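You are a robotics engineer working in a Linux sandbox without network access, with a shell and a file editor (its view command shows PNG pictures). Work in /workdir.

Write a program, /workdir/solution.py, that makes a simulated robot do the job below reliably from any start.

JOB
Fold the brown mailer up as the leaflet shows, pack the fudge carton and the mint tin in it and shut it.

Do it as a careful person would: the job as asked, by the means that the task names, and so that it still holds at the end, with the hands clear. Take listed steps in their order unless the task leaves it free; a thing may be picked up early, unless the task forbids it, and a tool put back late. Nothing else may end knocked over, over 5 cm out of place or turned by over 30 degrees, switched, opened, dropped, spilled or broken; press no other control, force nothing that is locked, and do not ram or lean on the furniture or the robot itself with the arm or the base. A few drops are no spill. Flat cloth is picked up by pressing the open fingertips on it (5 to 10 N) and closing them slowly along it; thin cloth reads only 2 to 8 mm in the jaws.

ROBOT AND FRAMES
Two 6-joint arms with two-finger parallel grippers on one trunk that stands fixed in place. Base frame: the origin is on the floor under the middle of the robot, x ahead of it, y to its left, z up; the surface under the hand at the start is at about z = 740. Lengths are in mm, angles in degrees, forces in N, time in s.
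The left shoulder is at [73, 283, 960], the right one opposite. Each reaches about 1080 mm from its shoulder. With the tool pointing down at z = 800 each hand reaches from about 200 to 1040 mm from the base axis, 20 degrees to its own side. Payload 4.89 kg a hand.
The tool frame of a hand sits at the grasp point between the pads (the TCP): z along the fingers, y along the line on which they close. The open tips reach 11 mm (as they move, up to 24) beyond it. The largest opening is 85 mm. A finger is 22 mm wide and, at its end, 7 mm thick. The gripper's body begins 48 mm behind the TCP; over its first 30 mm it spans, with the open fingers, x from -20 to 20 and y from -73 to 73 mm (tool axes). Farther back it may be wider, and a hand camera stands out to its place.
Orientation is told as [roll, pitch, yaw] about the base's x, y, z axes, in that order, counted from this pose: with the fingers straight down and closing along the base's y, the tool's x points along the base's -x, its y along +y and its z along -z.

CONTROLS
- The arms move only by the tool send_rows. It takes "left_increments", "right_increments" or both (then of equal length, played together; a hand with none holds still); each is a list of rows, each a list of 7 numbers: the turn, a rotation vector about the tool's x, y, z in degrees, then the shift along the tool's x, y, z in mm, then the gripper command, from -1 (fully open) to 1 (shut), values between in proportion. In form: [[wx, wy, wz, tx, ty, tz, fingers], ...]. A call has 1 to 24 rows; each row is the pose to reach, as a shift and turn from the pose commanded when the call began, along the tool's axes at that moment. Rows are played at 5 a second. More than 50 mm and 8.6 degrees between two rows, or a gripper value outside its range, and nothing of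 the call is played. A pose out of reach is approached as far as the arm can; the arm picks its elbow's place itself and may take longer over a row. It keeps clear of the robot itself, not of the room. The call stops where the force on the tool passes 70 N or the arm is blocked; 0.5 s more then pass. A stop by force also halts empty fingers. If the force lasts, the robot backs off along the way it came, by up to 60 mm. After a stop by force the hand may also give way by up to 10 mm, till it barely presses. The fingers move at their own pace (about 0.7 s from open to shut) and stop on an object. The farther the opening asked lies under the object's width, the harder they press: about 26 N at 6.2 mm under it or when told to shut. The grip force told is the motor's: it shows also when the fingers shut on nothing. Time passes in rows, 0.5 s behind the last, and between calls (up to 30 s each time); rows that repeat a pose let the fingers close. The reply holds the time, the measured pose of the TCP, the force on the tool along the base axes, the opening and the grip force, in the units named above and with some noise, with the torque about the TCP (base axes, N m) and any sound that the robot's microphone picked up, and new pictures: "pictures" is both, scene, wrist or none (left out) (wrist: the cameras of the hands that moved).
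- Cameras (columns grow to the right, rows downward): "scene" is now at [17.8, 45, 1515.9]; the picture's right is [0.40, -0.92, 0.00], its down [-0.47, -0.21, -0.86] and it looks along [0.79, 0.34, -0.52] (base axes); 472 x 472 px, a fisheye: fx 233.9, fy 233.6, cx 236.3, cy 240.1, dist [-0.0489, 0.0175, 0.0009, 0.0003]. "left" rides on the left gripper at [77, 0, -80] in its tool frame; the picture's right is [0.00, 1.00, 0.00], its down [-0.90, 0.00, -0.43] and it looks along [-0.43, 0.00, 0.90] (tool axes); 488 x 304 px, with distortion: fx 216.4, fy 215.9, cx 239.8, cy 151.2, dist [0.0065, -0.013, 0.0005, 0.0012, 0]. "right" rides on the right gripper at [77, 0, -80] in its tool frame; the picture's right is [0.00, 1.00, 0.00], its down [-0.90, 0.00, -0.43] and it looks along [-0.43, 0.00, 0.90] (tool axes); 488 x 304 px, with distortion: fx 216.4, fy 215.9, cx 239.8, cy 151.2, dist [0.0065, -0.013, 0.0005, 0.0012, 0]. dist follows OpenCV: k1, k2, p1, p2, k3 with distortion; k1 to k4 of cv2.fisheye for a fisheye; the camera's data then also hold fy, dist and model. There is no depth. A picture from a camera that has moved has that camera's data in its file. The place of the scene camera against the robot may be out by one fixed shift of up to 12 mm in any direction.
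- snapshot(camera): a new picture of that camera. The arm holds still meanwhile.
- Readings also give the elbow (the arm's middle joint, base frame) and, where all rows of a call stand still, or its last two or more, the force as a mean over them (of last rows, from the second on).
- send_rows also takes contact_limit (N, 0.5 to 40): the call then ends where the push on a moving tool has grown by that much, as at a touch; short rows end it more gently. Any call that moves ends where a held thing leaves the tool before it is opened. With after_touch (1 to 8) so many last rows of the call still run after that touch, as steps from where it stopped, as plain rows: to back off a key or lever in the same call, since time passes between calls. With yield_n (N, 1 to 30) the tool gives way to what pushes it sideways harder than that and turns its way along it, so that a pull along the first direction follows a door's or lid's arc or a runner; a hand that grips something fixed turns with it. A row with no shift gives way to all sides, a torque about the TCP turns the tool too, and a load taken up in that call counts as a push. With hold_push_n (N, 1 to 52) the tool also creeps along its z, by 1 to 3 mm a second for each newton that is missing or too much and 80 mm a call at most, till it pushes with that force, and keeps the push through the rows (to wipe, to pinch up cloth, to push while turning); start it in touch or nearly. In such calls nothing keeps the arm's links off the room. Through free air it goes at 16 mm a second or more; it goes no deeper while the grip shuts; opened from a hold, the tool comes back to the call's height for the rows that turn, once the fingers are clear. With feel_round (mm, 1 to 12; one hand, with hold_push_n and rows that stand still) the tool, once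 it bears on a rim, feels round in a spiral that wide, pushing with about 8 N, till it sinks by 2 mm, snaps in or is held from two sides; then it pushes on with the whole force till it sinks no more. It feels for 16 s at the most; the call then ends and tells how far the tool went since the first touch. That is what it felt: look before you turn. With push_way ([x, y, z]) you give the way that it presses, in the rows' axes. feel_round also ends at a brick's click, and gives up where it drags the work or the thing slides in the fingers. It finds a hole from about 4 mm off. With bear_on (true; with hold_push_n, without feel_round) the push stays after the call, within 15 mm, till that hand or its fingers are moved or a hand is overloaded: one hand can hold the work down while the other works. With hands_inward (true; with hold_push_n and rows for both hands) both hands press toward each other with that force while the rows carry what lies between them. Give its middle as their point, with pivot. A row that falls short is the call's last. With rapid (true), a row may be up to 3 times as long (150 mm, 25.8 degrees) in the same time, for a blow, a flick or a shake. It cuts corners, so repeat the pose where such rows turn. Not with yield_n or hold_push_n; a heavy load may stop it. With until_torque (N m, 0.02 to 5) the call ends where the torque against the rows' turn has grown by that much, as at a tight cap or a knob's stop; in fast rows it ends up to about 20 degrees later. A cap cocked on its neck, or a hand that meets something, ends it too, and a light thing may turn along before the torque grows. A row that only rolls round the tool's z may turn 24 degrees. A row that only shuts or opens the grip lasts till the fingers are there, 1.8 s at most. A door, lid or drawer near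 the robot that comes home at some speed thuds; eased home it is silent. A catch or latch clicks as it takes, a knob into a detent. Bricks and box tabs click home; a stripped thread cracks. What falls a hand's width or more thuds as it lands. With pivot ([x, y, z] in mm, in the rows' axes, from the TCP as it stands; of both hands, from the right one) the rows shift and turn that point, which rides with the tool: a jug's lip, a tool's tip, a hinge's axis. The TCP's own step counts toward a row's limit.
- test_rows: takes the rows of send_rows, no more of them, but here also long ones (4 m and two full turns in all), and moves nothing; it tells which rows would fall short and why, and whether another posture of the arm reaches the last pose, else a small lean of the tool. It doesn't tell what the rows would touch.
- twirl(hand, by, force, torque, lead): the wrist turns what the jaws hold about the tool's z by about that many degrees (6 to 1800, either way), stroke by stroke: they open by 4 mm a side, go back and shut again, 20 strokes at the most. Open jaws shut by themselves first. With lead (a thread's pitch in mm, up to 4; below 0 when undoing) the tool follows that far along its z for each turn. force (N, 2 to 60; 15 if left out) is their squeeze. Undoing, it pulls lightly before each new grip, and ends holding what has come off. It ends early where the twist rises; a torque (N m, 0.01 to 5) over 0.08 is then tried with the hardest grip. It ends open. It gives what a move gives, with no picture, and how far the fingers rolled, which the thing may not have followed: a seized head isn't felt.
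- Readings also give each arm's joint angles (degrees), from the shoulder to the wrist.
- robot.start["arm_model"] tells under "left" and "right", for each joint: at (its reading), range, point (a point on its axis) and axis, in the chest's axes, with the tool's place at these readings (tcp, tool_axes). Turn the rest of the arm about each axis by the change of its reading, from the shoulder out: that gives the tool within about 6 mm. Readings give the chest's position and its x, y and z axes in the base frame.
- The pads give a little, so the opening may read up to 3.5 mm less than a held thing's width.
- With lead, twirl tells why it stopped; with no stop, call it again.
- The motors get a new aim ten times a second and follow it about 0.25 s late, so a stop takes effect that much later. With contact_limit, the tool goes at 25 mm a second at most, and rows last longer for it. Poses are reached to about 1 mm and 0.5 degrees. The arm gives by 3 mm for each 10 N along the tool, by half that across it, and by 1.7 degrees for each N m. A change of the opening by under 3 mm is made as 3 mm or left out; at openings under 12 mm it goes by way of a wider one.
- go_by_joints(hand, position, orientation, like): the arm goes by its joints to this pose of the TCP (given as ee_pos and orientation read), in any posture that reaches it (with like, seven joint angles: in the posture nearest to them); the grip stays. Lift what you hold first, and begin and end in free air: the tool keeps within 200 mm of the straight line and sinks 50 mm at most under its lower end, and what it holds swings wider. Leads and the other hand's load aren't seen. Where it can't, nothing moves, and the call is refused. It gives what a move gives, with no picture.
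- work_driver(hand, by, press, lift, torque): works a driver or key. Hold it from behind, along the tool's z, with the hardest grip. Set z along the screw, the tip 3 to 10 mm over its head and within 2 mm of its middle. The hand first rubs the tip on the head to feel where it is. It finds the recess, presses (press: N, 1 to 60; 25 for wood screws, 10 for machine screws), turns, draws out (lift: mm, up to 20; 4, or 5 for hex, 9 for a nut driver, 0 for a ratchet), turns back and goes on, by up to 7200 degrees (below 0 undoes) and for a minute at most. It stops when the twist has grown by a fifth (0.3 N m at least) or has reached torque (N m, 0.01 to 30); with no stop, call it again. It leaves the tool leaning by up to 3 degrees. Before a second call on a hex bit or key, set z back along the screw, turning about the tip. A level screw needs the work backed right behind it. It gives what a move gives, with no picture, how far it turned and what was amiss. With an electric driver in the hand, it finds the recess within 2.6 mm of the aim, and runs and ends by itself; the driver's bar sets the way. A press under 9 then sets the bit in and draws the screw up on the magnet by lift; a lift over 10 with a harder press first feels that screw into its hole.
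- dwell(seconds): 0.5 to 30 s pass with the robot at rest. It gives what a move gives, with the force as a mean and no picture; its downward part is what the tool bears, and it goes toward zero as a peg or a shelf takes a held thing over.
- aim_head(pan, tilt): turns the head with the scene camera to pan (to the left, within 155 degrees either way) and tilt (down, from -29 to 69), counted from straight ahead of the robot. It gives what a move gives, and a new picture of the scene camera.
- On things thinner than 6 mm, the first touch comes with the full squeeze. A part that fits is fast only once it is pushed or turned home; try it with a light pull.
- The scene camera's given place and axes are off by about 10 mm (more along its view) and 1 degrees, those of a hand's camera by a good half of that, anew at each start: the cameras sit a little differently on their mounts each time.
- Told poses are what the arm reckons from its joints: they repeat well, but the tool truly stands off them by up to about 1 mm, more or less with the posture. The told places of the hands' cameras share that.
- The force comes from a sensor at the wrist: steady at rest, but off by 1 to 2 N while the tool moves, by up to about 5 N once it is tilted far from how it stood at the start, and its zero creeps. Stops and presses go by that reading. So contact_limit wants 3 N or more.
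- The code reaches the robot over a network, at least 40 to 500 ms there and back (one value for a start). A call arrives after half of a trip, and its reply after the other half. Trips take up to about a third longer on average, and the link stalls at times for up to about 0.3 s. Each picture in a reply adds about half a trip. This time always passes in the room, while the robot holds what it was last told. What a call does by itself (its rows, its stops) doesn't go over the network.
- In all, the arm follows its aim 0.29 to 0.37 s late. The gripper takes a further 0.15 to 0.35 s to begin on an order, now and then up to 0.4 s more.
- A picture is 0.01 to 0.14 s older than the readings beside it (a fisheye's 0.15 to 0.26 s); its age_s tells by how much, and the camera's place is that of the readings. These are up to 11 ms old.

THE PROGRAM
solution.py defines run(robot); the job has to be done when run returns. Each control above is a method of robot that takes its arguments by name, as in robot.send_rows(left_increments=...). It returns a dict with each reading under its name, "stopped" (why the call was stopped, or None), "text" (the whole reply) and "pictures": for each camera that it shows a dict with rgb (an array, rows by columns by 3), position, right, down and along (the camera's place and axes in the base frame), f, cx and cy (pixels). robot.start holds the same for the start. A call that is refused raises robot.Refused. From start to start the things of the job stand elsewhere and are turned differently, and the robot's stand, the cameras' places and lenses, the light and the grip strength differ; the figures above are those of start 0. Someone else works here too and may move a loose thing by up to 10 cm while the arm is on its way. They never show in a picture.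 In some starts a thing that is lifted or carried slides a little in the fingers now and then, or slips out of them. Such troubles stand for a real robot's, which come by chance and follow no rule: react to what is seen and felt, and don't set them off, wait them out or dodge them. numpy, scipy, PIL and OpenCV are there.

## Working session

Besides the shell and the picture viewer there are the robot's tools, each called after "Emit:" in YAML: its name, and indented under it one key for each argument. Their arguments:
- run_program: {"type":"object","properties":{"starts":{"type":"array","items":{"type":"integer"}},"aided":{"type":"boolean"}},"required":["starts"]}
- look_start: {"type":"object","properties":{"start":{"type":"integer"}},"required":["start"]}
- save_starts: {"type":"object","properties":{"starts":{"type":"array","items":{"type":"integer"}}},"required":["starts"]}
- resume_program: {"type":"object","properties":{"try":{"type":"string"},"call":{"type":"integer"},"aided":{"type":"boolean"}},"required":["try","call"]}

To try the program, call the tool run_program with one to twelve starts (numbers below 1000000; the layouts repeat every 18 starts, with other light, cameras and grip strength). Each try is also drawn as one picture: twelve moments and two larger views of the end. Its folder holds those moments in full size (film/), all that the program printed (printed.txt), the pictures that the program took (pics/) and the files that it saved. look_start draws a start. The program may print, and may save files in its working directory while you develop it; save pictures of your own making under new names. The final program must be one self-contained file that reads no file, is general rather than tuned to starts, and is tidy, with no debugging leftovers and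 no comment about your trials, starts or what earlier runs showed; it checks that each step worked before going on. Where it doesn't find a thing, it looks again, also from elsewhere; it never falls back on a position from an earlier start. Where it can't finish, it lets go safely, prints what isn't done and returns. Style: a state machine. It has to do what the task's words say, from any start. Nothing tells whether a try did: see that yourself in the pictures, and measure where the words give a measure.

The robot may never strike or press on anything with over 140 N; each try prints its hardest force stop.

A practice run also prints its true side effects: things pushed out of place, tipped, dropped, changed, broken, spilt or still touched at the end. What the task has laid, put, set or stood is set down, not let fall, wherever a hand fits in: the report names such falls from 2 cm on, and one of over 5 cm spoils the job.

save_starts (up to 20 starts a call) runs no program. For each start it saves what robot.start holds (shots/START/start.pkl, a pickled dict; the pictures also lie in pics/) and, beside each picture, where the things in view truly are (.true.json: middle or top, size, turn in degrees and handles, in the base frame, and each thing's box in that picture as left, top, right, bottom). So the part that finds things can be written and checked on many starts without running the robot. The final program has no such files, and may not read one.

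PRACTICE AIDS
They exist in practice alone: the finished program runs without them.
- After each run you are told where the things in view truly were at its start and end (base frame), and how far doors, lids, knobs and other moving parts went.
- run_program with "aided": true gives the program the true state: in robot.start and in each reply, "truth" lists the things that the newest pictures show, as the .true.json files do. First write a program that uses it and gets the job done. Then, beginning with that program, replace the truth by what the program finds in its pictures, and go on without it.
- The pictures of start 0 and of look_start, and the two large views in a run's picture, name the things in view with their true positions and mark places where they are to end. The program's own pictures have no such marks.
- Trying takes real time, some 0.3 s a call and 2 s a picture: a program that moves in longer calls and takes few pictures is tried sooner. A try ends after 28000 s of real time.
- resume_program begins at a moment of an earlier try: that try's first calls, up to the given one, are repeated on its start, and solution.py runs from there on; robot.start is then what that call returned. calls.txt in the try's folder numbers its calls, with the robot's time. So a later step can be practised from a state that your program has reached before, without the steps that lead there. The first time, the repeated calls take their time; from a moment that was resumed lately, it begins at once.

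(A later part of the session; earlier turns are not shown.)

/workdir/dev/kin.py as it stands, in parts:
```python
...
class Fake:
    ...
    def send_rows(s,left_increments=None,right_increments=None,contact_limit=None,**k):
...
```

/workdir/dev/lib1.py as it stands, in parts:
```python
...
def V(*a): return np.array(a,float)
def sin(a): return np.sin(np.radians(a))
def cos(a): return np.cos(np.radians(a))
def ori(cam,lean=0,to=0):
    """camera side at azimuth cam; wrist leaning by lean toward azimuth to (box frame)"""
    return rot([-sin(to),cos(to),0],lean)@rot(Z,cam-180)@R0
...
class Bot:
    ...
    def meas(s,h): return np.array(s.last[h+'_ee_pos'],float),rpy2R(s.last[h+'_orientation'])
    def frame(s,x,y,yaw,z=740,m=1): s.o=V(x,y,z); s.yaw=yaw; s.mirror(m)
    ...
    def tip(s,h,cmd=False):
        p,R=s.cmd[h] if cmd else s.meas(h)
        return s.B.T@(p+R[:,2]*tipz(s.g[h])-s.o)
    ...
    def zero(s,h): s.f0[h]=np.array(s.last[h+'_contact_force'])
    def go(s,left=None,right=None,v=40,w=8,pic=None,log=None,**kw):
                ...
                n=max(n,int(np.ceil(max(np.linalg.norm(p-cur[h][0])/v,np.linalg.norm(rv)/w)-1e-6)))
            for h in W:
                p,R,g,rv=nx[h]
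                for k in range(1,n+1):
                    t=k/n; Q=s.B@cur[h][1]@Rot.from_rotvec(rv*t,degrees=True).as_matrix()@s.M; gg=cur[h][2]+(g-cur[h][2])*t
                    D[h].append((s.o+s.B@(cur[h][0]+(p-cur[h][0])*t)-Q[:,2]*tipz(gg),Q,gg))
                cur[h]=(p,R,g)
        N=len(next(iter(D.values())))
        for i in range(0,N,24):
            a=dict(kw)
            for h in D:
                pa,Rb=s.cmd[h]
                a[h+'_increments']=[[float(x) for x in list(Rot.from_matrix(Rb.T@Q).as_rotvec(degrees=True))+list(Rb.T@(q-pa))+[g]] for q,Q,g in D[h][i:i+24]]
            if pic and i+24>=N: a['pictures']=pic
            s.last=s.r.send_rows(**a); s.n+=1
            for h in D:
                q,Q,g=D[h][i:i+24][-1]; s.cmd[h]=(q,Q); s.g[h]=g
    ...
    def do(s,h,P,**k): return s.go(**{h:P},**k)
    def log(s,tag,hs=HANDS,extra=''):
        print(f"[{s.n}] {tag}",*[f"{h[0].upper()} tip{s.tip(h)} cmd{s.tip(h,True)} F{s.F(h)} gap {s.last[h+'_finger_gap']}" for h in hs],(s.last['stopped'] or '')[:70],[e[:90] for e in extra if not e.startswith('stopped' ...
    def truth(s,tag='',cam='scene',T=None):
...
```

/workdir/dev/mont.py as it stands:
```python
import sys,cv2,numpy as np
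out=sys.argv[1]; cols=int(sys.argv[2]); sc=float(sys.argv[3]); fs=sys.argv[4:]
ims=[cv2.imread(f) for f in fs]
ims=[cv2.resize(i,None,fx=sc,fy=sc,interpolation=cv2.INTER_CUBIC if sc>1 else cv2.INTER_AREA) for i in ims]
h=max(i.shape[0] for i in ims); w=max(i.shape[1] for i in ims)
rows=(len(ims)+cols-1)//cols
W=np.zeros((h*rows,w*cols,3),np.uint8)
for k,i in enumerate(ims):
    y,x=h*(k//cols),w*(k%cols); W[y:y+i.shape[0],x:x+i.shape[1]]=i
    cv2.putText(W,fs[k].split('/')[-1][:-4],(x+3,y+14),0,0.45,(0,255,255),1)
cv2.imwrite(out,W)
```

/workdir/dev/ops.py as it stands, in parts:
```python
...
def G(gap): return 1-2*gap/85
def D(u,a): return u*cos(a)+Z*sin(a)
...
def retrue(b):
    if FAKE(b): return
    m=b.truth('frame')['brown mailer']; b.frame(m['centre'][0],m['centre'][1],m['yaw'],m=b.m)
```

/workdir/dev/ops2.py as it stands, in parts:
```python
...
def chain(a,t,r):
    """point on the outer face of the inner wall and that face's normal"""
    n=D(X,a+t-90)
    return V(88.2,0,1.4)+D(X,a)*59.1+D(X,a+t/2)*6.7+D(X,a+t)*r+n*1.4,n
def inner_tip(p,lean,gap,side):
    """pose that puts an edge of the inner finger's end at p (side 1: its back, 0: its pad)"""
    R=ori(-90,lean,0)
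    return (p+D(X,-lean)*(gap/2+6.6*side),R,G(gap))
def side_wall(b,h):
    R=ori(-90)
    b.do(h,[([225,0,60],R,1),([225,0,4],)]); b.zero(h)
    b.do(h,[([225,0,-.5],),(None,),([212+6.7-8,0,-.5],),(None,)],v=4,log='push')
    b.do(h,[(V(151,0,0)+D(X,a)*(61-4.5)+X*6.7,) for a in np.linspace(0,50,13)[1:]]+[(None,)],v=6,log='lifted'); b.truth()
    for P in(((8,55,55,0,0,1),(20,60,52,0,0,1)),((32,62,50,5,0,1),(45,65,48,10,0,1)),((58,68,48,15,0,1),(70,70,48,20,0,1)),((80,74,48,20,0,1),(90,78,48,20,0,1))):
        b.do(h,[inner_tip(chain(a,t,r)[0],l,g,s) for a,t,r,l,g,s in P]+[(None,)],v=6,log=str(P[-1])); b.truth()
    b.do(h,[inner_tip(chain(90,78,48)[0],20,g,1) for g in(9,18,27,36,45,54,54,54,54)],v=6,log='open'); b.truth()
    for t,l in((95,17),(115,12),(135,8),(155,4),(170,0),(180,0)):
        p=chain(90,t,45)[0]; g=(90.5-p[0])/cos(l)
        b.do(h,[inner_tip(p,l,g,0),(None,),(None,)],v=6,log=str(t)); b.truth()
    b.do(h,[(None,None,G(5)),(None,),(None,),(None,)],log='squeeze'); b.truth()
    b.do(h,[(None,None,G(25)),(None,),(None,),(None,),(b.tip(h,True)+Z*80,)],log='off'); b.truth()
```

View /workdir/runs/016_start0/film.png

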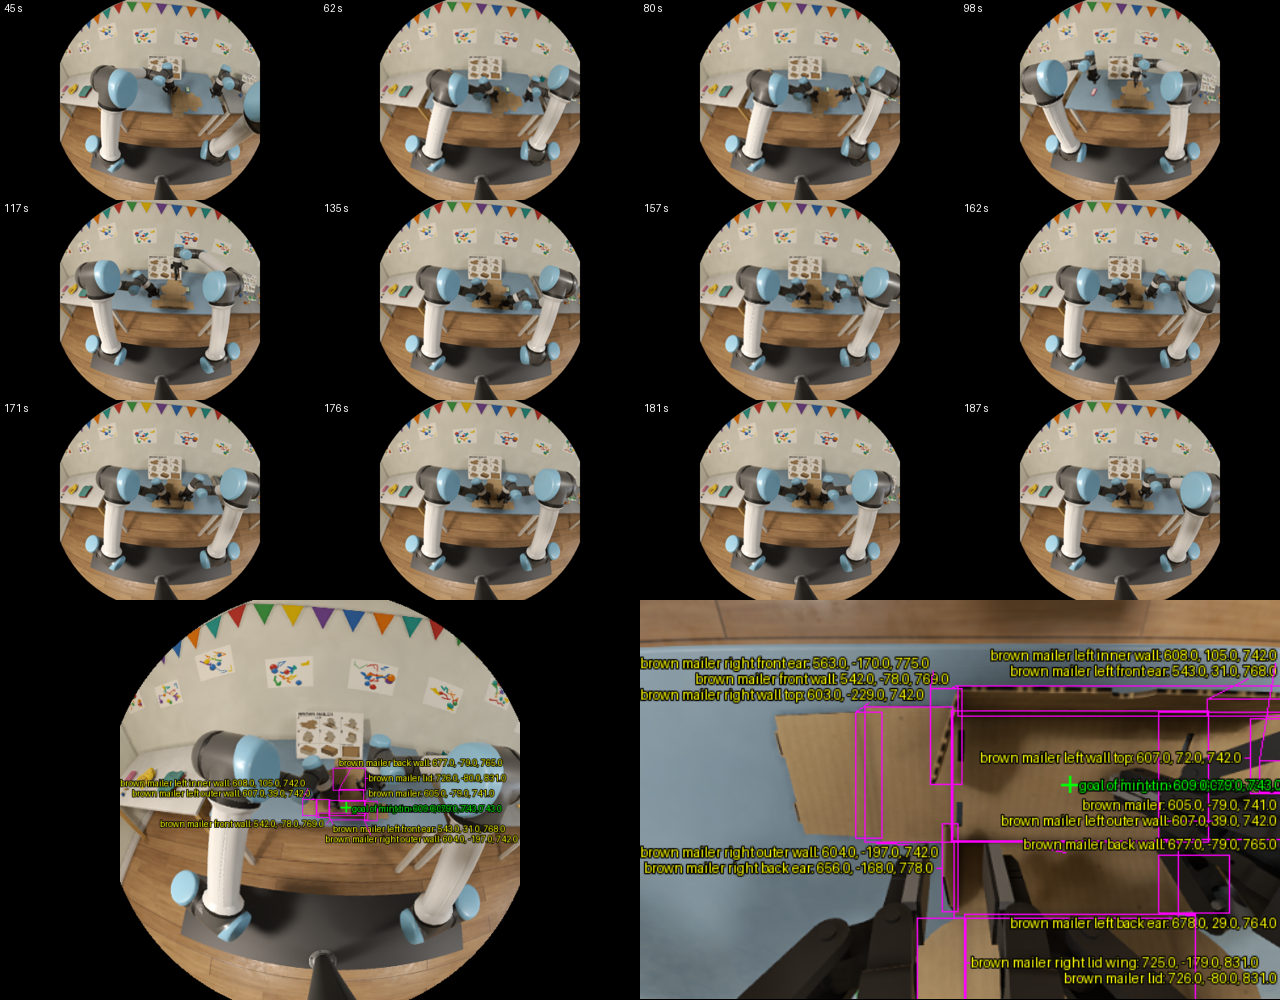

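```bash
cd /workdir/dev; sed -n 84,92p ../runs/016_start0/calls.txt | tr '\n' ';'; head -3 ../runs/016_start0/calls.txt; python3 - <<'E'
s=open('ops2.py').read()
s=s.replace("b.do(h,[([225,0,-.5],),(None,),([212+6.7-8,0,-.5],),(None,)],v=4,log='push')","b.do(h,[([223,0,-1.5],),(None,),(None,)],v=4,log='down')\n    b.do(h,[([212+6.7-9,0,-1.5],),(None,)],v=4,log='push')")
open('ops2.py','w').write(s)
E
cat > e4.py <<'E'
def run(robot):
    b=Bot(robot); b.frame(605,-78,-90); retrue(b); b.log('start')
    side_wall(b,'right')
E
./mk lib1.py model.py ops.py ops2.py e4.py
```

```text
84 145.1 s send_rows;85 145.2 s snapshot;86 148.2 s send_rows;87 148.5 s snapshot;88 150.9 s send_rows;89 153.2 s send_rows;90 156.6 s send_rows;91 156.7 s snapshot;92 159.5 s send_rows;1 1.3 s aim_head
2 3.3 s send_rows
3 6.5 s send_rows
```

Emit:
resume_program:
  try: "016_start0"
  call: 87
  aided: true

```text
start 0: the program ran to its end; ended at 188 s after 32 calls; force stops 0; side effects: gran mailer is still touched; picture: runs/017_start0/film.png
truly, at the start (base frame, mm): brown mailer middle [685.0, 101.0, 741.0], turned 168.0 degrees; fudge carton middle [743.0, 352.0, 749.0], turned 175.0 degrees; brown mailer inside top [684.0, 97.0, 743.0], turned 168.0 degrees; mint tin middle [812.0, -246.0, 749.0], turned 172.0 degrees; brown mailer tuck flap middle [632.0, -137.0, 741.0], turned to -0.0 degrees (shut 90.0, open 0.0); brown mailer left lid wing middle [745.0, -83.0, 741.0], turned to 0.0 degrees (shut 90.0, open 0.0); brown mailer lid middle [649.0, -61.0, 741.0], turned to -0.0 degrees (shut 90.0, open 0.0); brown mailer right front ear middle [596.0, 204.0, 741.0], turned to -0.0 degrees (shut 90.0, open 0.0); brown mailer front wall middle [703.0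, 182.0, 741.0], turned to 0.0 degrees (shut 90.0, open 0.0); brown mailer left back ear middle [773.0, -3.0, 741.0], turned to 0.0 degrees (shut 90.0, open 0.0); brown mailer right lid wing middle [553.0, -40.0, 741.0], turned to 0.0 degrees (shut 90.0, open 0.0); brown mailer back wall middle [667.0, 19.0, 741.0], turned to -0.0 degrees (shut 90.0, open 0.0); brown mailer right outer wall middle [570.0, 126.0, 741.0], turned to -0.0 degrees (shut 90.0, open 0.0); brown mailer left front ear middle [809.0, 158.0, 741.0], turned to -0.0 degrees (shut 90.0, open 0.0); brown mailer right wall top middle [538.0, 133.0, 741.0], turned to -0.0 degrees (shut 90.0, open 0.0); brown mailer right inner wall middle [506.0, 140.0, 741.0], turned to -0.0 degrees (shut 90.0, open 0.0)
truly, at the end (base frame, mm): brown mailer middle [606.0, -78.0, 741.0], turned -90.0 degrees; brown mailer inside top [610.0, -78.0, 743.0], turned -90.0 degrees; brown mailer front wall middle [540.0, -78.0, 768.0], turned to 65.7 degrees (shut 90.0, open 0.0); brown mailer left outer wall middle [606.0, 40.0, 741.0], turned to 0.0 degrees (shut 90.0, open 0.0); brown mailer left front ear middle [540.0, 30.0, 767.0], turned to -1.1 degrees (shut 90.0, open 0.0); brown mailer back wall middle [678.0, -79.0, 765.0], turned to 52.9 degrees (shut 90.0, open 0.0); brown mailer right front ear middle [561.0, -166.0, 777.0], turned to 83.2 degrees (shut 90.0, open 0.0); brown mailer right back ear middle [658.0, -167.0, 778.0], turned to 81.5 degrees (shut 90.0, open 0.0); brown mailer left back ear middle [677.0, 30.0, 764.0], turned to 0.0 degrees (shut 90.0, open 0.0); brown mailer left wall top middle [606.0, 72.0, 742.0], turned to 0.3 degrees (shut 90.0, open 0.0); brown mailer right outer wall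 middle [605.0, -196.0, 741.0], turned to -0.0 degrees (shut 90.0, open 0.0); brown mailer right lid wing middle [726.0, -177.0, 831.0], turned to 0.4 degrees (shut 90.0, open 0.0); brown mailer right wall top middle [605.0, -229.0, 742.0], turned to 0.5 degrees (shut 90.0, open 0.0); brown mailer left inner wall middle [607.0, 105.0, 742.0], turned to 0.4 degrees (shut 90.0, open 0.0); brown mailer lid middle [726.0, -79.0, 831.0], turned to 1.0 degrees (shut 90.0, open 0.0); brown mailer right inner wall middle [605.0, -261.0, 748.0], turned to 13.2 degrees (shut 90.0, open 0.0)
truly, parts that move: brown mailer tuck flap turns from 90 (shut) to 0 (open) degrees: -0 at the start, -0 to 4.9 on the way, 4.9 at the end; brown mailer left lid wing turns from 90 (shut) to 0 (open) degrees: 0 at the start, 0 to 0 on the way, 0 at the end; brown mailer lid turns from 90 (shut) to 0 (open) degrees: -0 at the start, -0 to 1.1 on the way, 1 at the end; brown mailer right front ear turns from 90 (shut) to 0 (open) degrees: -0 at the start, -1.1 to 159.3 on the way, 83.2 at the end; brown mailer front wall turns from 90 (shut) to 0 (open) degrees: 0 at the start, 0 to 74.1 on the way, 65.7 at the end; brown mailer left back ear turns from 90 (shut) to 0 (open) degrees: 0 at the start, 0 to 0 on the way, 0 at the end; brown mailer right lid wing turns from 90 (shut) to 0 (open) degrees: 0 at the start, 0 to 0.4 on the way, 0.4 at the end; brown mailer back wall turns from 90 (shut) to 0 (open) degrees: -0 at the start, -0 to 62.9 on the way, 52.9 at the end
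13 RLW=0 ROW=0 RWT=0
[9] (45, 65, 48, 10, 0, 1) R tip[123.    0.6  93.8] cmd[122.8  -0.   94.2] F[-0.3  0.2 -1. ] gap 0.0  
  TRUTH  (array([0., 1., 1.]), 0.0, 0) BW=53 FW=66 LBE=0 LFE=-1 LIW=0 LOW=0 LWT=0 RBE=82 RFE=83 RIW=13 RLW=0 ROW=0 RWT=0
[11] (70, 70, 48, 20, 0, 1) R tip[77.5  0.3 93.3] cmd[77.  -0.  93.1] F[-0.4 -0.4 -1.1] gap 0.0  
  TRUTH  (array([0., 1., 1.]), 0.0, 0) BW=53 FW=66 LBE=0 LFE=-1 LIW=0 LOW=0 LWT=0 RBE=82 RFE=83 RIW=13 RLW=0 ROW=-0 RWT=0
[13] (90, 78, 48, 20, 0, 1) R tip[44.  -0.1 74.9] cmd[43.5 -0.  74.8] F[-0.5  1.3 -1.1] gap 0.0  
  TRUTH  (array([0., 1., 1.]), 0.0, 0) BW=53 FW=66 LBE=0 LFE=-1 LIW=0 LOW=0 LWT=0 L=1 RBE=82 RFE=83 RLW=0 ROW=-0 RWT=0
[15] open R tip[68.9  0.5 65.5] cmd[68.9 -0.  65.6] F[-0.7  0.2 -0.9] gap 54.0  
  TRUTH  (array([0., 1., 1.]), 0.0, 0) BW=53 FW=66 LBE=0 LFE=-1 LIW=0 LOW=0 LWT=0 RBE=82 RFE=83 RIW=13 RLW=0 ROW=-0 RWT=0
[17] 95 R tip[65.   0.2 54.7] cmd[64.4 -0.  54.5] F[-0.3 -0.5 -0.5] gap 54.0  
  TRUTH  (array([0., 1., 1.]), 0.0, 0) BW=53 FW=66 LBE=0 LFE=-1 LIW=0 LOW=0 LWT=0 RBE=82 RFE=83 RIW=13 RLW=0 ROW=-0 RWT=0
[19] 115 R tip[65.4  0.3 40.9] cmd[65.8 -0.  41.1] F[-0.1  0.   0. ] gap 50.8  
  TRUTH  (array([0., 1., 1.]), 0.0, 0) BW=53 FW=66 LBE=0 LFE=-1 LIW=0 LOW=0 LWT=0 RBE=82 RFE=83 RIW=13 RLW=0 ROW=-0 RWT=0
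[21] 135 R tip[69.8  1.  29.6] cmd[69.9 -0.  29.3] F[ 0.3 -0.6 -1.4] gap 42.1  
  TRUTH  (array([0., 1., 1.]), 0.0, 0) BW=53 FW=66 LBE=0 LFE=-1 LIW=0 LOW=0 LWT=0 RBE=82 RFE=83 RIW=13 RLW=0 ROW=-0 RWT=0
[23] 155 R tip[75.4 -0.1 20.6] cmd[75.9 -0.  20.7] F[ 0.2  0.3 -1.5] gap 28.8  
  TRUTH  (array([0., 1., 1.]), 0.0, 0) BW=53 FW=66 LBE=0 LFE=-1 LIW=0 LOW=0 LWT=0 RBE=82 RFE=83 RIW=13 RLW=0 ROW=-0 RWT=0
[25] 170 R tip[81.3  0.4 17. ] cmd[81.4 -0.  17. ] F[-0.2  0.  -0.6] gap 18.0  
  TRUTH  (array([0., 1., 1.]), 0.0, 0) BW=53 FW=66 LBE=0 LFE=-1 LIW=0 LOW=0 LWT=0 RBE=82 RFE=83 RIW=13 RLW=0 ROW=-0 RWT=0
[27] 180 R tip[85.8  0.7 15.7] cmd[85.3 -0.  15.5] F[ 0.1  0.3 -0.4] gap 10.1  
  TRUTH  (array([0., 1., 1.]), 0.0, 0) BW=53 FW=66 LBE=0 LFE=-1 LIW=0 LOW=0 LWT=0 RBE=82 RFE=83 RIW=13 RLW=0 ROW=-0 RWT=0
[29] squeeze R tip[85.5  0.8 15.8] cmd[85.3 -0.  15.5] F[ 0.1  0.2 -0.8] gap 4.7  
  TRUTH  (array([0., 1., 1.]), 0.0, 0) BW=53 FW=66 LBE=0 LFE=-1 LIW=0 LOW=0 LWT=0 RBE=82 RFE=83 RIW=13 RLW=0 ROW=-0 RWT=0
[31] off R tip[85.3 -0.2 95.8] cmd[85.3 -0.  95.5] F[ 0.6 -0.5 -1.3] gap 24.8  
  TRUTH  (array([0., 1., 1.]), 0.0, 0) BW=53 FW=66 LBE=0 LFE=-1 LIW=0 LOW=0 LWT=0 L=1 RBE=82 RFE=83 RLW=0 ROW=-0 RWT=0
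```

```bash
cd /workdir; cut -c1-170 runs/017_start0/printed.txt | head -16
```

```text
  TRUTH frame (array([0., 0., 1.]), 0.0, 0) BW=53 FW=66 LBE=0 LFE=-1 LOW=0 LWT=0 RBE=82 RFE=83 RIW=-0 RLW=0 ROW=0 RWT=-0
[1] start L tip[-34.7  -4.2   6.9] cmd[-34.7  -4.2   6.9] F[-3.2 -8.4 33.2] gap 0.0 R tip[151.    8.7  71.1] cmd[151.    8.7  71.1] F[-1.2  0.  -0.4] gap 0.0  
[3] down R tip[223.7   1.    0.1] cmd[223.   -0.   -1.5] F[2.4 1.3 3.2] gap 0.0  
[4] push R tip[215.7   1.1   0.2] cmd[209.7  -0.   -1.5] F[16.   0.4  2.7] gap 0.0  
[5] lifted R tip[196.7   0.9  44.6] cmd[194.   -0.   43.3] F[7.2 0.4 3.2] gap 0.0  
  TRUTH  (array([0., 1., 1.]), 0.0, 0) BW=53 FW=66 LBE=0 LFE=-1 LIW=0 LOW=0 LWT=0 RBE=82 RFE=83 RIW=34 ROW=-0 RWT=15
[7] (20, 60, 52, 0, 0, 1) R tip[164.8   0.4  77.7] cmd[165.1  -0.   77.7] F[ 0.2 -0.1 -1. ] gap 0.0  
  TRUTH  (array([0., 1., 1.]), 0.0, 0) BW=53 FW=66 LBE=0 LFE=-1 LOW=0 LWT=0 RBE=82 RFE=83 RIW=13 RLW=0 ROW=0 RWT=0
[9] (45, 65, 48, 10, 0, 1) R tip[123.    0.6  93.8] cmd[122.8  -0.   94.2] F[-0.3  0.2 -1. ] gap 0.0  
  TRUTH  (array([0., 1., 1.]), 0.0, 0) BW=53 FW=66 LBE=0 LFE=-1 LIW=0 LOW=0 LWT=0 RBE=82 RFE=83 RIW=13 RLW=0 ROW=0 RWT=0
[11] (70, 70, 48, 20, 0, 1) R tip[77.5  0.3 93.3] cmd[77.  -0.  93.1] F[-0.4 -0.4 -1.1] gap 0.0  
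  TRUTH  (array([0., 1., 1.]), 0.0, 0) BW=53 FW=66 LBE=0 LFE=-1 LIW=0 LOW=0 LWT=0 RBE=82 RFE=83 RIW=13 RLW=0 ROW=-0 RWT=0
[13] (90, 78, 48, 20, 0, 1) R tip[44.  -0.1 74.9] cmd[43.5 -0.  74.8] F[-0.5  1.3 -1.1] gap 0.0  
  TRUTH  (array([0., 1., 1.]), 0.0, 0) BW=53 FW=66 LBE=0 LFE=-1 LIW=0 LOW=0 LWT=0 L=1 RBE=82 RFE=83 RLW=0 ROW=-0 RWT=0
[15] open R tip[68.9  0.5 65.5] cmd[68.9 -0.  65.6] F[-0.7  0.2 -0.9] gap 54.0  
  TRUTH  (array([0., 1., 1.]), 0.0, 0) BW=53 FW=66 LBE=0 LFE=-1 LIW=0 LOW=0 LWT=0 RBE=82 RFE=83 RIW=13 RLW=0 ROW=-0 RWT=0
```

```bash
cd /workdir/dev; tail -2 ../runs/017_start0/calls.txt; cat > e5.py <<'E'
def run(robot):
    b=Bot(robot); b.frame(605,-78,-90); retrue(b); h='right'; b.ang=dict(FW=66,BW=53)
    R=ori(0,12,0)
    b.do(h,[([160,0,100],None,1),([235,0,60],R,1),([235,0,3.5],),(None,)]); b.zero(h)
    b.do(h,[([216,0,3.5],),(None,)],v=5,log='touch'); b.truth()
    for P in([(213,10),(208,19),(201,28)],[(192,37),(182,44)],[(168,52),(150,62)],[(130,70),(110,76)],[(90,79),(72,79)],[(58,76),(48,72)]):
        b.do(h,[([x,0,z],) for x,z in P]+[(None,),(None,)],v=5,log='p'); b.truth()
    b.do(h,(None,),pic='both')
E
./mk lib1.py model.py ops.py ops2.py e5.py; python3 off.py 0 | grep -v step
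```

```text
118 187.4 s send_rows
119 187.6 s snapshot
worst (np.float64(48.20255377261708), 'Rknuckle-table+10', 1) t 25 {'left': array([ -6.,  15.,   0.,  87., 102.,  90.,  -6.]), 'right': array([ 11.,  27.,   0., 106., 136.,  78., -79.])}
```

Emit:
resume_program:
  try: "017_start0"
  call: 119
  aided: true

```text
start 0: the program ran to its end; ended at 213 s after 17 calls; force stops 0; side effects: gran mailer is still touched; gran mailer right inner is still touched; picture: runs/018_start0/film.png
truly, at the start (base frame, mm): brown mailer middle [685.0, 101.0, 741.0], turned 168.0 degrees; fudge carton middle [743.0, 352.0, 749.0], turned 175.0 degrees; brown mailer inside top [684.0, 97.0, 743.0], turned 168.0 degrees; mint tin middle [812.0, -246.0, 749.0], turned 172.0 degrees; brown mailer tuck flap middle [632.0, -137.0, 741.0], turned to -0.0 degrees (shut 90.0, open 0.0); brown mailer left lid wing middle [745.0, -83.0, 741.0], turned to 0.0 degrees (shut 90.0, open 0.0); brown mailer lid middle [649.0, -61.0, 741.0], turned to -0.0 degrees (shut 90.0, open 0.0); brown mailer right front ear middle [596.0, 204.0, 741.0], turned to -0.0 degrees (shut 90.0, open 0.0); brown mailer front wall middle [703.0, 182.0, 741.0], turned to 0.0 degrees (shut 90.0, open 0.0); brown mailer left back ear middle [773.0, -3.0, 741.0], turned to 0.0 degrees (shut 90.0, open 0.0); brown mailer right lid wing middle [553.0, -40.0, 741.0], turned to 0.0 degrees (shut 90.0, open 0.0); brown mailer back wall middle [667.0, 19.0, 741.0], turned to -0.0 degrees (shut 90.0, open 0.0); brown mailer right outer wall middle [570.0, 126.0, 741.0], turned to -0.0 degrees (shut 90.0, open 0.0); brown mailer left front ear middle [809.0, 158.0, 741.0], turned to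 -0.0 degrees (shut 90.0, open 0.0); brown mailer right wall top middle [538.0, 133.0, 741.0], turned to -0.0 degrees (shut 90.0, open 0.0); brown mailer right inner wall middle [506.0, 140.0, 741.0], turned to -0.0 degrees (shut 90.0, open 0.0)
truly, at the end (base frame, mm): brown mailer middle [606.0, -78.0, 741.0], turned -90.0 degrees; brown mailer inside top [610.0, -78.0, 743.0], turned -90.0 degrees; brown mailer right inner wall middle [606.0, -127.0, 811.0], turned to 58.3 degrees (shut 90.0, open 0.0); brown mailer right wall top middle [606.0, -156.0, 803.0], turned to 13.8 degrees (shut 90.0, open 0.0); brown mailer right outer wall middle [606.0, -162.0, 771.0], turned to 98.7 degrees (shut 90.0, open 0.0); brown mailer front wall middle [540.0, -78.0, 768.0], turned to 65.0 degrees (shut 90.0, open 0.0); brown mailer left outer wall middle [607.0, 40.0, 741.0], turned to 0.0 degrees (shut 90.0, open 0.0); brown mailer right front ear middle [560.0, -155.0, 776.0], turned to 110.5 degrees (shut 90.0, open 0.0); brown mailer right back ear middle [658.0, -158.0, 778.0], turned to 104.1 degrees (shut 90.0, open 0.0); brown mailer left front ear middle [540.0, 31.0, 767.0], turned to -1.1 degrees (shut 90.0, open 0.0); brown mailer back wall middle [678.0, -79.0, 765.0], turned to 52.9 degrees (shut 90.0, open 0.0); brown mailer left back ear middle [678.0, 30.0, 764.0], turned to 0.0 degrees (shut 90.0, open 0.0); brown mailer right lid wing middle [726.0, -178.0, 831.0], turned to 0.4 degrees (shut 90.0, open 0.0); brown mailer lid middle [727.0, -79.0, 831.0], turned to 1.0 degrees (shut 90.0, open 0.0); brown mailer left inner wall middle [607.0, 105.0, 742.0], turned to 0.4 degrees (shut 90.0, open 0.0); brown mailer tuck flap middle [771.0, -79.0, 895.0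], turned to 4.9 degrees (shut 90.0, open 0.0)
truly, parts that move: brown mailer tuck flap turns from 90 (shut) to 0 (open) degrees: -0 at the start, -0 to 4.9 on the way, 4.9 at the end; brown mailer left lid wing turns from 90 (shut) to 0 (open) degrees: 0 at the start, 0 to 0 on the way, 0 at the end; brown mailer lid turns from 90 (shut) to 0 (open) degrees: -0 at the start, -0 to 1 on the way, 1 at the end; brown mailer right front ear turns from 90 (shut) to 0 (open) degrees: -0 at the start, -0 to 110.5 on the way, 110.5 at the end; brown mailer front wall turns from 90 (shut) to 0 (open) degrees: 0 at the start, 0 to 65.7 on the way, 65 at the end; brown mailer left back ear turns from 90 (shut) to 0 (open) degrees: 0 at the start, 0 to 0 on the way, 0 at the end; brown mailer right lid wing turns from 90 (shut) to 0 (open) degrees: 0 at the start, 0 to 0.4 on the way, 0.4 at the end; brown mailer back wall turns from 90 (shut) to 0 (open) degrees: -0 at the start, -0 to 52.9 on the way, 52.9 at the end
  TRUTH frame (array([0., 1., 1.]), 0.0, 0) BW=53 FW=66 LBE=0 LFE=-1 LIW=0 LOW=0 LWT=0 L=1 RBE=82 RFE=83 RLW=0 ROW=-0 RWT=0
[3] touch R tip[218.8   0.7   4.1] cmd[216.   -0.    3.5] F[10.3  0.4  1.5] gap 0.0  
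  TRUTH  (array([0., 0., 1.]), 0.0, 0) BW=53 FW=66 LBE=0 LFE=-1 LIW=0 LOW=0 LWT=0 RBE=82 RFE=83 RIW=14 ROW=-0 RWT=0
[5] p R tip[201.2   0.5  27.9] cmd[201.  -0.  28.] F[ 3.5 -0.1 -0.1] gap 0.0  
  TRUTH  (array([0., 0., 1.]), 0.0, 0) BW=53 FW=66 LBE=0 LFE=-1 LIW=0 LOW=0 LWT=0 RBE=82 RFE=83 RIW=33 ROW=2 RWT=12
[7] p R tip[182.2   0.2  43.4] cmd[182.  -0.  44.] F[ 2.9  0.6 -0.1] gap 0.0  
  TRUTH  (array([0., 0., 1.]), 0.0, 0) BW=53 FW=66 LBE=0 LFE=-1 LIW=0 LOW=0 LWT=0 RBE=82 RFE=83 RIW=40 ROW=11 RWT=16
[9] p R tip[150.1   0.6  61.8] cmd[150.  -0.  62.] F[ 3.5 -0.8  0.2] gap 0.0  
  TRUTH  (array([0., 0., 1.]), 0.0, 0) BW=53 FW=66 LBE=0 LFE=-1 LOW=0 LWT=0 RBE=82 RFE=83 RIW=63 RLW=0 ROW=25 RWT=18
[11] p R tip[110.2   0.7  75.6] cmd[110.  -0.  76.] F[ 2.9 -1.1  1.2] gap 0.0  
  TRUTH  (array([0., 0., 1.]), 0.0, 0) BW=53 FW=66 LBE=0 LFE=-1 LIW=0 LOW=0 LWT=0 RBE=82 RFE=83 RIW=70 RLW=0 ROW=54 RWT=17
[13] p R tip[72.   0.8 78.7] cmd[72. -0. 79.] F[0.8 0.6 0.7] gap 0.0  
  TRUTH  (array([0., 0., 1.]), 0.0, 0) BW=53 FW=66 LBE=0 LFE=-1 LIW=0 LOW=0 LWT=0 RBE=86 RFE=87 RIW=61 RLW=0 ROW=84 RWT=14
[15] p R tip[48.1  0.9 72.7] cmd[48. -0. 72.] F[ 2.2 -0.   2.8] gap 0.0  
  TRUTH  (array([0., 0., 1.]), 0.0, 0) BW=53 FW=65 LBE=0 LFE=-1 LOW=0 LWT=0 L=1 RBE=104 RFE=110 RIW=58 RLW=0 ROW=99 RWT=14
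```

```bash
cd /workdir/dev; tail -4 ../runs/018_start0/calls.txt; cat > e6.py <<'E'
def run(robot):
    b=Bot(robot); b.frame(605,-78,-90); retrue(b); h='right'
    if FAKE(b): b.do(h,([48,0,73],ori(0,12,0),1))
    b.ang=dict(FW=66,BW=53)
    b.do(h,[([46,0,74],ori(-90,15,0)),(None,)],w=6,log='turned'); b.truth()
    p=V(41,0,73)
    b.do(h,[inner_tip(p,20,g,1) for g in(0,9,18,27,36,45,52,52,52,52)],v=6,log='open'); b.truth()
    for t,l in((95,17),(115,12),(135,8),(155,4),(170,0),(180,0)):
        p=chain(90,t,45)[0]; g=(90.5-p[0])/cos(l)
        b.do(h,[inner_tip(p,l,g,0),(None,),(None,)],v=6,log=str(t),pic='wrist'); b.truth()
    b.do(h,[(None,None,G(5)),(None,),(None,),(None,)],log='squeeze',pic='wrist'); b.truth()
    b.do(h,[(None,None,G(25)),(None,),(None,),(None,),(b.tip(h,True)+Z*80,)],log='off',pic='wrist'); b.truth()
E
./mk lib1.py model.py ops.py ops2.py e6.py; python3 off.py 0 | grep -v step
```

```text
133 208.8 s snapshot
134 211.2 s send_rows
135 211.4 s snapshot
136 212.3 s send_rows
worst (np.float64(60.609002484645835), 'Rknuckle-RFE+6', 10) t 25 {'left': array([ -6.,  15.,   0.,  87., 102.,  90.,  -6.]), 'right': array([ 12.,  25.,   0., 103., 128.,  90.,  12.])}
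```

Emit:
resume_program:
  try: "018_start0"
  call: 136
  aided: true

```text
start 0: the program ran to its end; ended at 244 s after 21 calls; force stops 0; side effects: gran mailer is still touched; gran mailer right inner is still touched; picture: runs/019_start0/film.png
truly, at the start (base frame, mm): brown mailer middle [685.0, 101.0, 741.0], turned 168.0 degrees; fudge carton middle [743.0, 352.0, 749.0], turned 175.0 degrees; brown mailer inside top [684.0, 97.0, 743.0], turned 168.0 degrees; mint tin middle [812.0, -246.0, 749.0], turned 172.0 degrees; brown mailer tuck flap middle [632.0, -137.0, 741.0], turned to -0.0 degrees (shut 90.0, open 0.0); brown mailer left lid wing middle [745.0, -83.0, 741.0], turned to 0.0 degrees (shut 90.0, open 0.0); brown mailer lid middle [649.0, -61.0, 741.0], turned to -0.0 degrees (shut 90.0, open 0.0); brown mailer right front ear middle [596.0, 204.0, 741.0], turned to -0.0 degrees (shut 90.0, open 0.0); brown mailer front wall middle [703.0, 182.0, 741.0], turned to 0.0 degrees (shut 90.0, open 0.0); brown mailer left back ear middle [773.0, -3.0, 741.0], turned to 0.0 degrees (shut 90.0, open 0.0); brown mailer right lid wing middle [553.0, -40.0, 741.0], turned to 0.0 degrees (shut 90.0, open 0.0); brown mailer back wall middle [667.0, 19.0, 741.0], turned to -0.0 degrees (shut 90.0, open 0.0); brown mailer right outer wall middle [570.0, 126.0, 741.0], turned to -0.0 degrees (shut 90.0, open 0.0); brown mailer left front ear middle [809.0, 158.0, 741.0], turned to -0.0 degrees (shut 90.0, open 0.0); brown mailer right wall top middle [538.0, 133.0, 741.0], turned to -0.0 degrees (shut 90.0, open 0.0); brown mailer right inner wall middle [506.0, 140.0, 741.0], turned to -0.0 degrees (shut 90.0, open 0.0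)
truly, at the end (base frame, mm): brown mailer middle [607.0, -78.0, 741.0], turned -90.0 degrees; brown mailer inside top [611.0, -78.0, 743.0], turned -90.0 degrees; brown mailer right inner wall middle [607.0, -196.0, 820.0], turned to 54.1 degrees (shut 90.0, open 0.0); brown mailer front wall middle [541.0, -78.0, 768.0], turned to 64.7 degrees (shut 90.0, open 0.0); brown mailer left outer wall middle [607.0, 40.0, 742.0], turned to 0.0 degrees (shut 90.0, open 0.0); brown mailer right wall top middle [607.0, -205.0, 791.0], turned to 6.7 degrees (shut 90.0, open 0.0); brown mailer back wall middle [677.0, -78.0, 767.0], turned to 58.1 degrees (shut 90.0, open 0.0); brown mailer left front ear middle [541.0, 31.0, 767.0], turned to -1.1 degrees (shut 90.0, open 0.0); brown mailer left back ear middle [676.0, 30.0, 765.0], turned to 0.0 degrees (shut 90.0, open 0.0); brown mailer right front ear middle [562.0, -166.0, 777.0], turned to 83.2 degrees (shut 90.0, open 0.0); brown mailer right back ear middle [656.0, -170.0, 777.0], turned to 73.0 degrees (shut 90.0, open 0.0); brown mailer right outer wall middle [607.0, -185.0, 765.0], turned to 51.4 degrees (shut 90.0, open 0.0); brown mailer left wall top middle [607.0, 73.0, 742.0], turned to 0.3 degrees (shut 90.0, open 0.0); brown mailer right lid wing middle [719.0, -177.0, 837.0], turned to 0.4 degrees (shut 90.0, open 0.0); brown mailer left inner wall middle [608.0, 105.0, 742.0], turned to 0.4 degrees (shut 90.0, open 0.0); brown mailer lid middle [719.0, -78.0, 837.0], turned to 0.8 degrees (shut 90.0, open 0.0)
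truly, parts that move: brown mailer tuck flap turns from 90 (shut) to 0 (open) degrees: -0 at the start, -0 to 4.9 on the way, 4.9 at the end; brown mailer left lid wing turns from 90 (shut) to 0 (open) degrees: 0 at the start, 0 to 0 on the way, 0 at the end; brown mailer lid turns from 90 (shut) to 0 (open) degrees: -0 at the start, -0 to 1 on the way, 0.8 at the end; brown mailer right front ear turns from 90 (shut) to 0 (open) degrees: -0 at the start, -0 to 110.5 on the way, 83.2 at the end; brown mailer front wall turns from 90 (shut) to 0 (open) degrees: 0 at the start, 0 to 65.7 on the way, 64.7 at the end; brown mailer left back ear turns from 90 (shut) to 0 (open) degrees: 0 at the start, 0 to 0 on the way, 0 at the end; brown mailer right lid wing turns from 90 (shut) to 0 (open) degrees: 0 at the start, 0 to 0.4 on the way, 0.4 at the end; brown mailer back wall turns from 90 (shut) to 0 (open) degrees: -0 at the start, -0 to 58.1 on the way, 58.1 at the end
  TRUTH frame (array([0., 1., 1.]), 0.0, 0) BW=53 FW=65 LBE=0 LFE=-1 LIW=0 LOW=0 L=1 RBE=104 RFE=110 RIW=58 RLW=0 ROW=99 RWT=14 TF=5
[2] turned R tip[46.  -0.8 73. ] cmd[46. -0. 74.] F[ 1.1 -0.3  1. ] gap 0.0  
  TRUTH  (array([0., 0., 1.]), 0.0, 0) BW=53 FW=65 LBE=0 LFE=-1 LIW=0 LOW=0 L=1 RBE=102 RFE=108 RIW=60 RLW=0 ROW=98 RWT=14 TF=5
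[4] open R tip[72.   0.1 62.4] cmd[71.6 -0.  61.9] F[ 0.2 -0.8  3.7] gap 55.1  
  TRUTH  (array([0., 0., 1.]), 0.0, 0) BW=54 FW=65 LBE=0 LFE=-1 LIW=0 LOW=0 L=1 RBE=74 RFE=83 RIW=89 RLW=0 ROW=67 RWT=16 TF=5
[6] 95 R tip[64.6  0.2 55.3] cmd[64.4 -0.  54.5] F[0.6 0.7 3. ] gap 58.0  
  TRUTH  (array([0., 0., 1.]), 0.0, 0) BW=53 FW=65 LBE=0 LFE=-1 LIW=0 LOW=0 LWT=0 L=1 RBE=85 RFE=83 RIW=89 RLW=0 ROW=76 RWT=15
[8] 115 R tip[65.2  0.4 42.9] cmd[65.8 -0.  41.1] F[ 0.2 -0.9  6.9] gap 54.7  
  TRUTH  (array([0., 0., 1.]), 0.0, 0) BW=54 FW=65 LBE=0 LFE=-1 LIW=0 LOW=0 LWT=0 L=1 RBE=82 RFE=83 RIW=91 RLW=0 ROW=73 RWT=14
[10] 135 R tip[69.5  0.9 32.1] cmd[69.9 -0.  29.3] F[-1.6 -0.9  8.6] gap 54.0  
  TRUTH  (array([0., 0., 1.]), 0.0, 0) BW=55 FW=65 LBE=0 LFE=-1 LIW=0 LLW=0 LOW=0 LWT=0 L=1 RBE=75 RFE=83 RIW=95 ROW=68 RWT=12
[12] 155 R tip[74.8  0.9 24.3] cmd[75.9 -0.  20.7] F[-2.2  0.2  9.6] gap 54.7  
  TRUTH  (array([0., 0., 1.]), 0.0, 0) BW=56 FW=65 LBE=0 LFE=-1 LIW=0 LLW=0 LOW=0 L=1 RBE=74 RFE=83 RIW=92 ROW=65 RWT=15 TF=5
[14] 170 R tip[79.2  1.2 22.4] cmd[81.4 -0.  17. ] F[-3.8  0.7 13.2] gap 54.7  
  TRUTH  (array([0., 0., 1.]), 0.0, 0) BW=56 FW=65 LBE=0 LFE=-1 LIW=0 LOW=0 L=1 RBE=72 RFE=83 RIW=92 ROW=64 RWT=16 TF=5
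[16] 180 R tip[82.9  0.9 21.9] cmd[85.3 -0.  15.5] F[-5.1 -1.5 15.8] gap 54.7  
  TRUTH  (array([0., 0., 1.]), 0.0, 0) BW=57 FW=65 LBE=0 LFE=-1 LIW=0 LOW=0 L=1 RBE=70 RFE=83 RIW=91 ROW=60 RWT=17 TF=5
[18] squeeze R tip[85.   2.  22.2] cmd[85.   2.  22.2] F[ 0.6 -1.2  4.8] gap 54.4 stopped in row 1 (right hand): the held thing left the tool; the comma 
  TRUTH  (array([0., 1., 1.]), 0.0, 0) BW=58 FW=65 LBE=0 LFE=-1 LIW=0 LOW=0 L=1 RBE=70 RFE=83 RIW=93 ROW=58 RWT=16 TF=5
[20] off R tip[ 84.8   2.  101.1] cmd[ 84.8   2.  101.1] F[-0.4  0.2 -0.7] gap 25.9 stopped in row 6 (right hand): the held thing left the tool; the comma 
  TRUTH  (array([0., 1., 1.]), 0.0, 0) BW=58 FW=65 LBE=0 LFE=-1 LIW=0 LOW=0 LWT=0 L=1 RBE=73 RFE=83 RIW=54 RLW=0 ROW=51 RWT=7
```

```bash
cd /workdir; ls runs/019_start0/pics | tr '\n' ' '; python3 dev/mont.py m.png 2 1.3 $(ls runs/019_start0/pics/*right.png | sed -n '2p;4p;6p;8p')
```

```text
174_right.json 174_right.png 174_scene.json 174_scene.png 175_scene.json 175_scene.png 177_scene.json 177_scene.png 179_scene.json 179_scene.png 180_right.json 180_right.png 181_scene.json 181_scene.png 182_right.json 182_right.png 183_scene.json 183_scene.png 184_right.json 184_right.png 185_scene.json 185_scene.png 186_right.json 186_right.png 187_scene.json 187_scene.png 188_right.json 188_right.png 189_scene.json 189_scene.png 190_right.json 190_right.png 191_scene.json 191_scene.png 192_right.json 192_right.png 193_scene.json 193_scene.png 194_right.json 194_right.png 195_scene.json 195_scene.png 
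```

View /workdir/m.png

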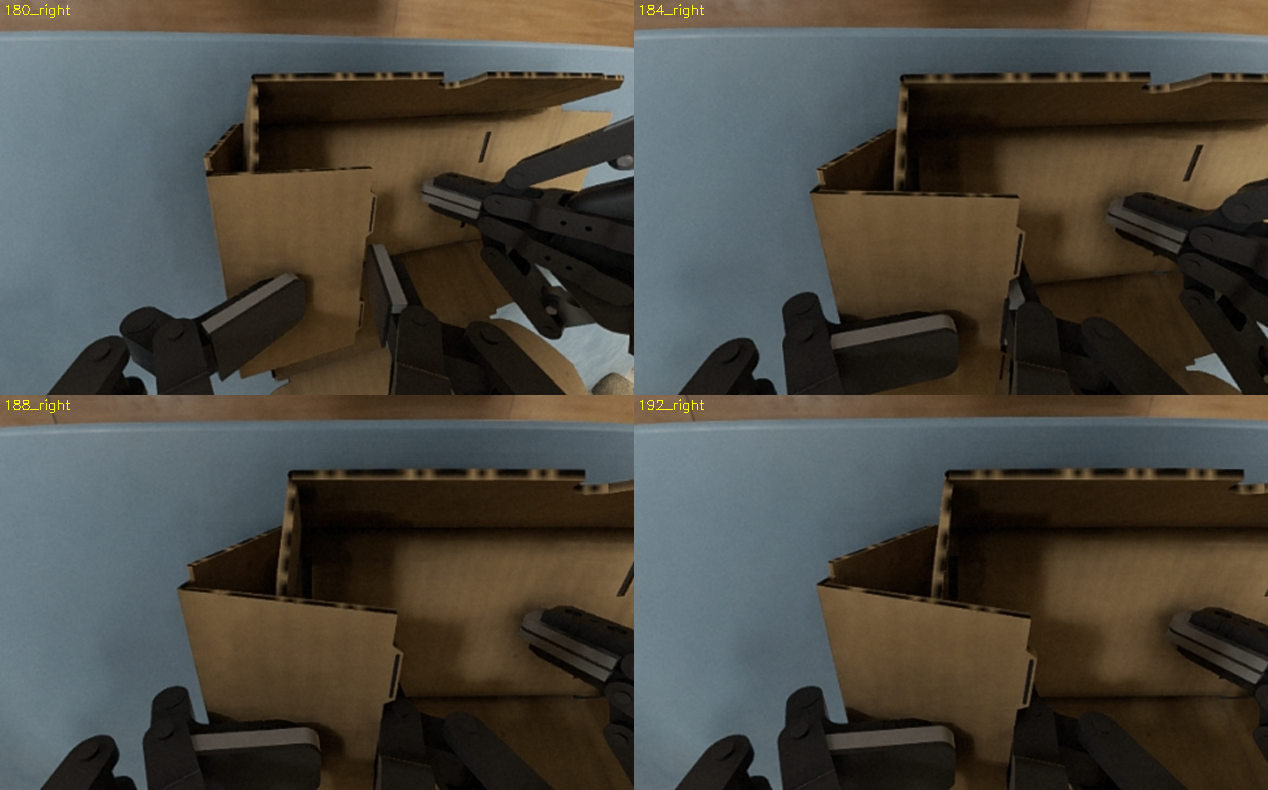

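```bash
cd /workdir/dev; tail -2 ../runs/019_start0/calls.txt; python3 - <<'E'
s=open('lib1.py').read()
a=s.index("        for i in range(0,N,24):"); e=s.index("        extra=[")
s=s[:a]+'''        i=0
        while i<N:
            a=dict(kw)
            for h in D:
                pa,Rb=s.cmd[h]
                a[h+'_increments']=[[float(x) for x in list(Rot.from_matrix(Rb.T@Q).as_rotvec(degrees=True))+list(Rb.T@(q-pa))+[g]] for q,Q,g in D[h][i:i+24]]
            if pic and i+24>=N: a['pictures']=pic
            s.last=s.r.send_rows(**a); s.n+=1; st=s.last['stopped']
            for h in D:
                q,Q,g=D[h][i:i+24][-1]; s.cmd[h]=(q,Q); s.g[h]=g
            if st or 'contact_limit' in kw and FAKE(s) or 'hold_push_n' in kw or 'yield_n' in kw:
                for h in D: s.cmd[h]=s.meas(h)
            if st and 'left the tool' in st:
                print('   (',st,')'); i+=int(st.split('row ')[1].split()[0]); continue
            if st: break
            i+=24
'''+s[e:]
open('lib1.py','w').write(s)
s=open('ops2.py').read()
s+='''def outer_tip(x,z,lean,gap):
    """pose that puts the end of the outer finger's pad at x, z"""
    return (V(x,0,z)-D(X,-lean)*gap/2,ori(-90,lean,0),G(gap))
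def roll(b,h):
    b.do(h,[outer_tip(190,100,55,85),outer_tip(150,32,55,85)])
    b.do(h,[outer_tip(88.2+50*cos(a)+1.4*sin(a),1.4+50*sin(a),55,85) for a in(40,52,64,76,84,90)]+[(None,)],v=8,log='upright',pic='wrist'); b.truth()
    b.do(h,[outer_tip(89.6,51,55,g) for g in(75,65,58,58,58)],log='narrow'); b.truth()
    for P in(((51,45,58),(51,35,57)),((51,25,55),(48,15,52)),((40,10,50),(33,6,46)),((27,3,39),(22,0,30)),((18,0,20),)):
        b.do(h,[outer_tip(89.6,*p) for p in P]+[(None,),(None,)],v=5,w=4,log=str(P[-1]),pic='wrist'); b.truth()
    b.do(h,[outer_tip(89.6,17,0,13),(None,),(None,),(None,)],log='13',pic='wrist'); b.truth()
    b.do(h,[outer_tip(89.6,17,0,9.5)[:2]+(G(3),),(None,),(None,),(None,)],log='squeeze',pic='wrist'); b.truth()
    b.do(h,[(None,None,G(25)),(None,),(None,),(None,),(b.tip(h,True)+Z*80,)],log='off',pic='wrist'); b.truth()
'''
open('ops2.py','w').write(s)
E
cat > e7.py <<'E'
def run(robot):
    b=Bot(robot); b.frame(605,-78,-90); retrue(b); h='right'
    if FAKE(b): b.do(h,([85,0,101],ori(-90),1))
    b.ang=dict(FW=66,BW=53)
    b.do(h,[([85,0,140],),([170,0,150],ori(-90,30,0),-1)])
    roll(b,h)
E
./mk lib1.py model.py ops.py ops2.py e7.py; python3 off.py 0 | grep -v step
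```

```text
156 244.1 s send_rows
157 244.2 s snapshot
worst (np.float64(44.516598380169626), 'Rlink-table+10', 3) t 28 {'left': array([ -6.,  15.,   0.,  87., 102.,  90.,  -6.]), 'right': array([ 12.,  25.,   0., 103., 128.,  90.,  12.])}
```

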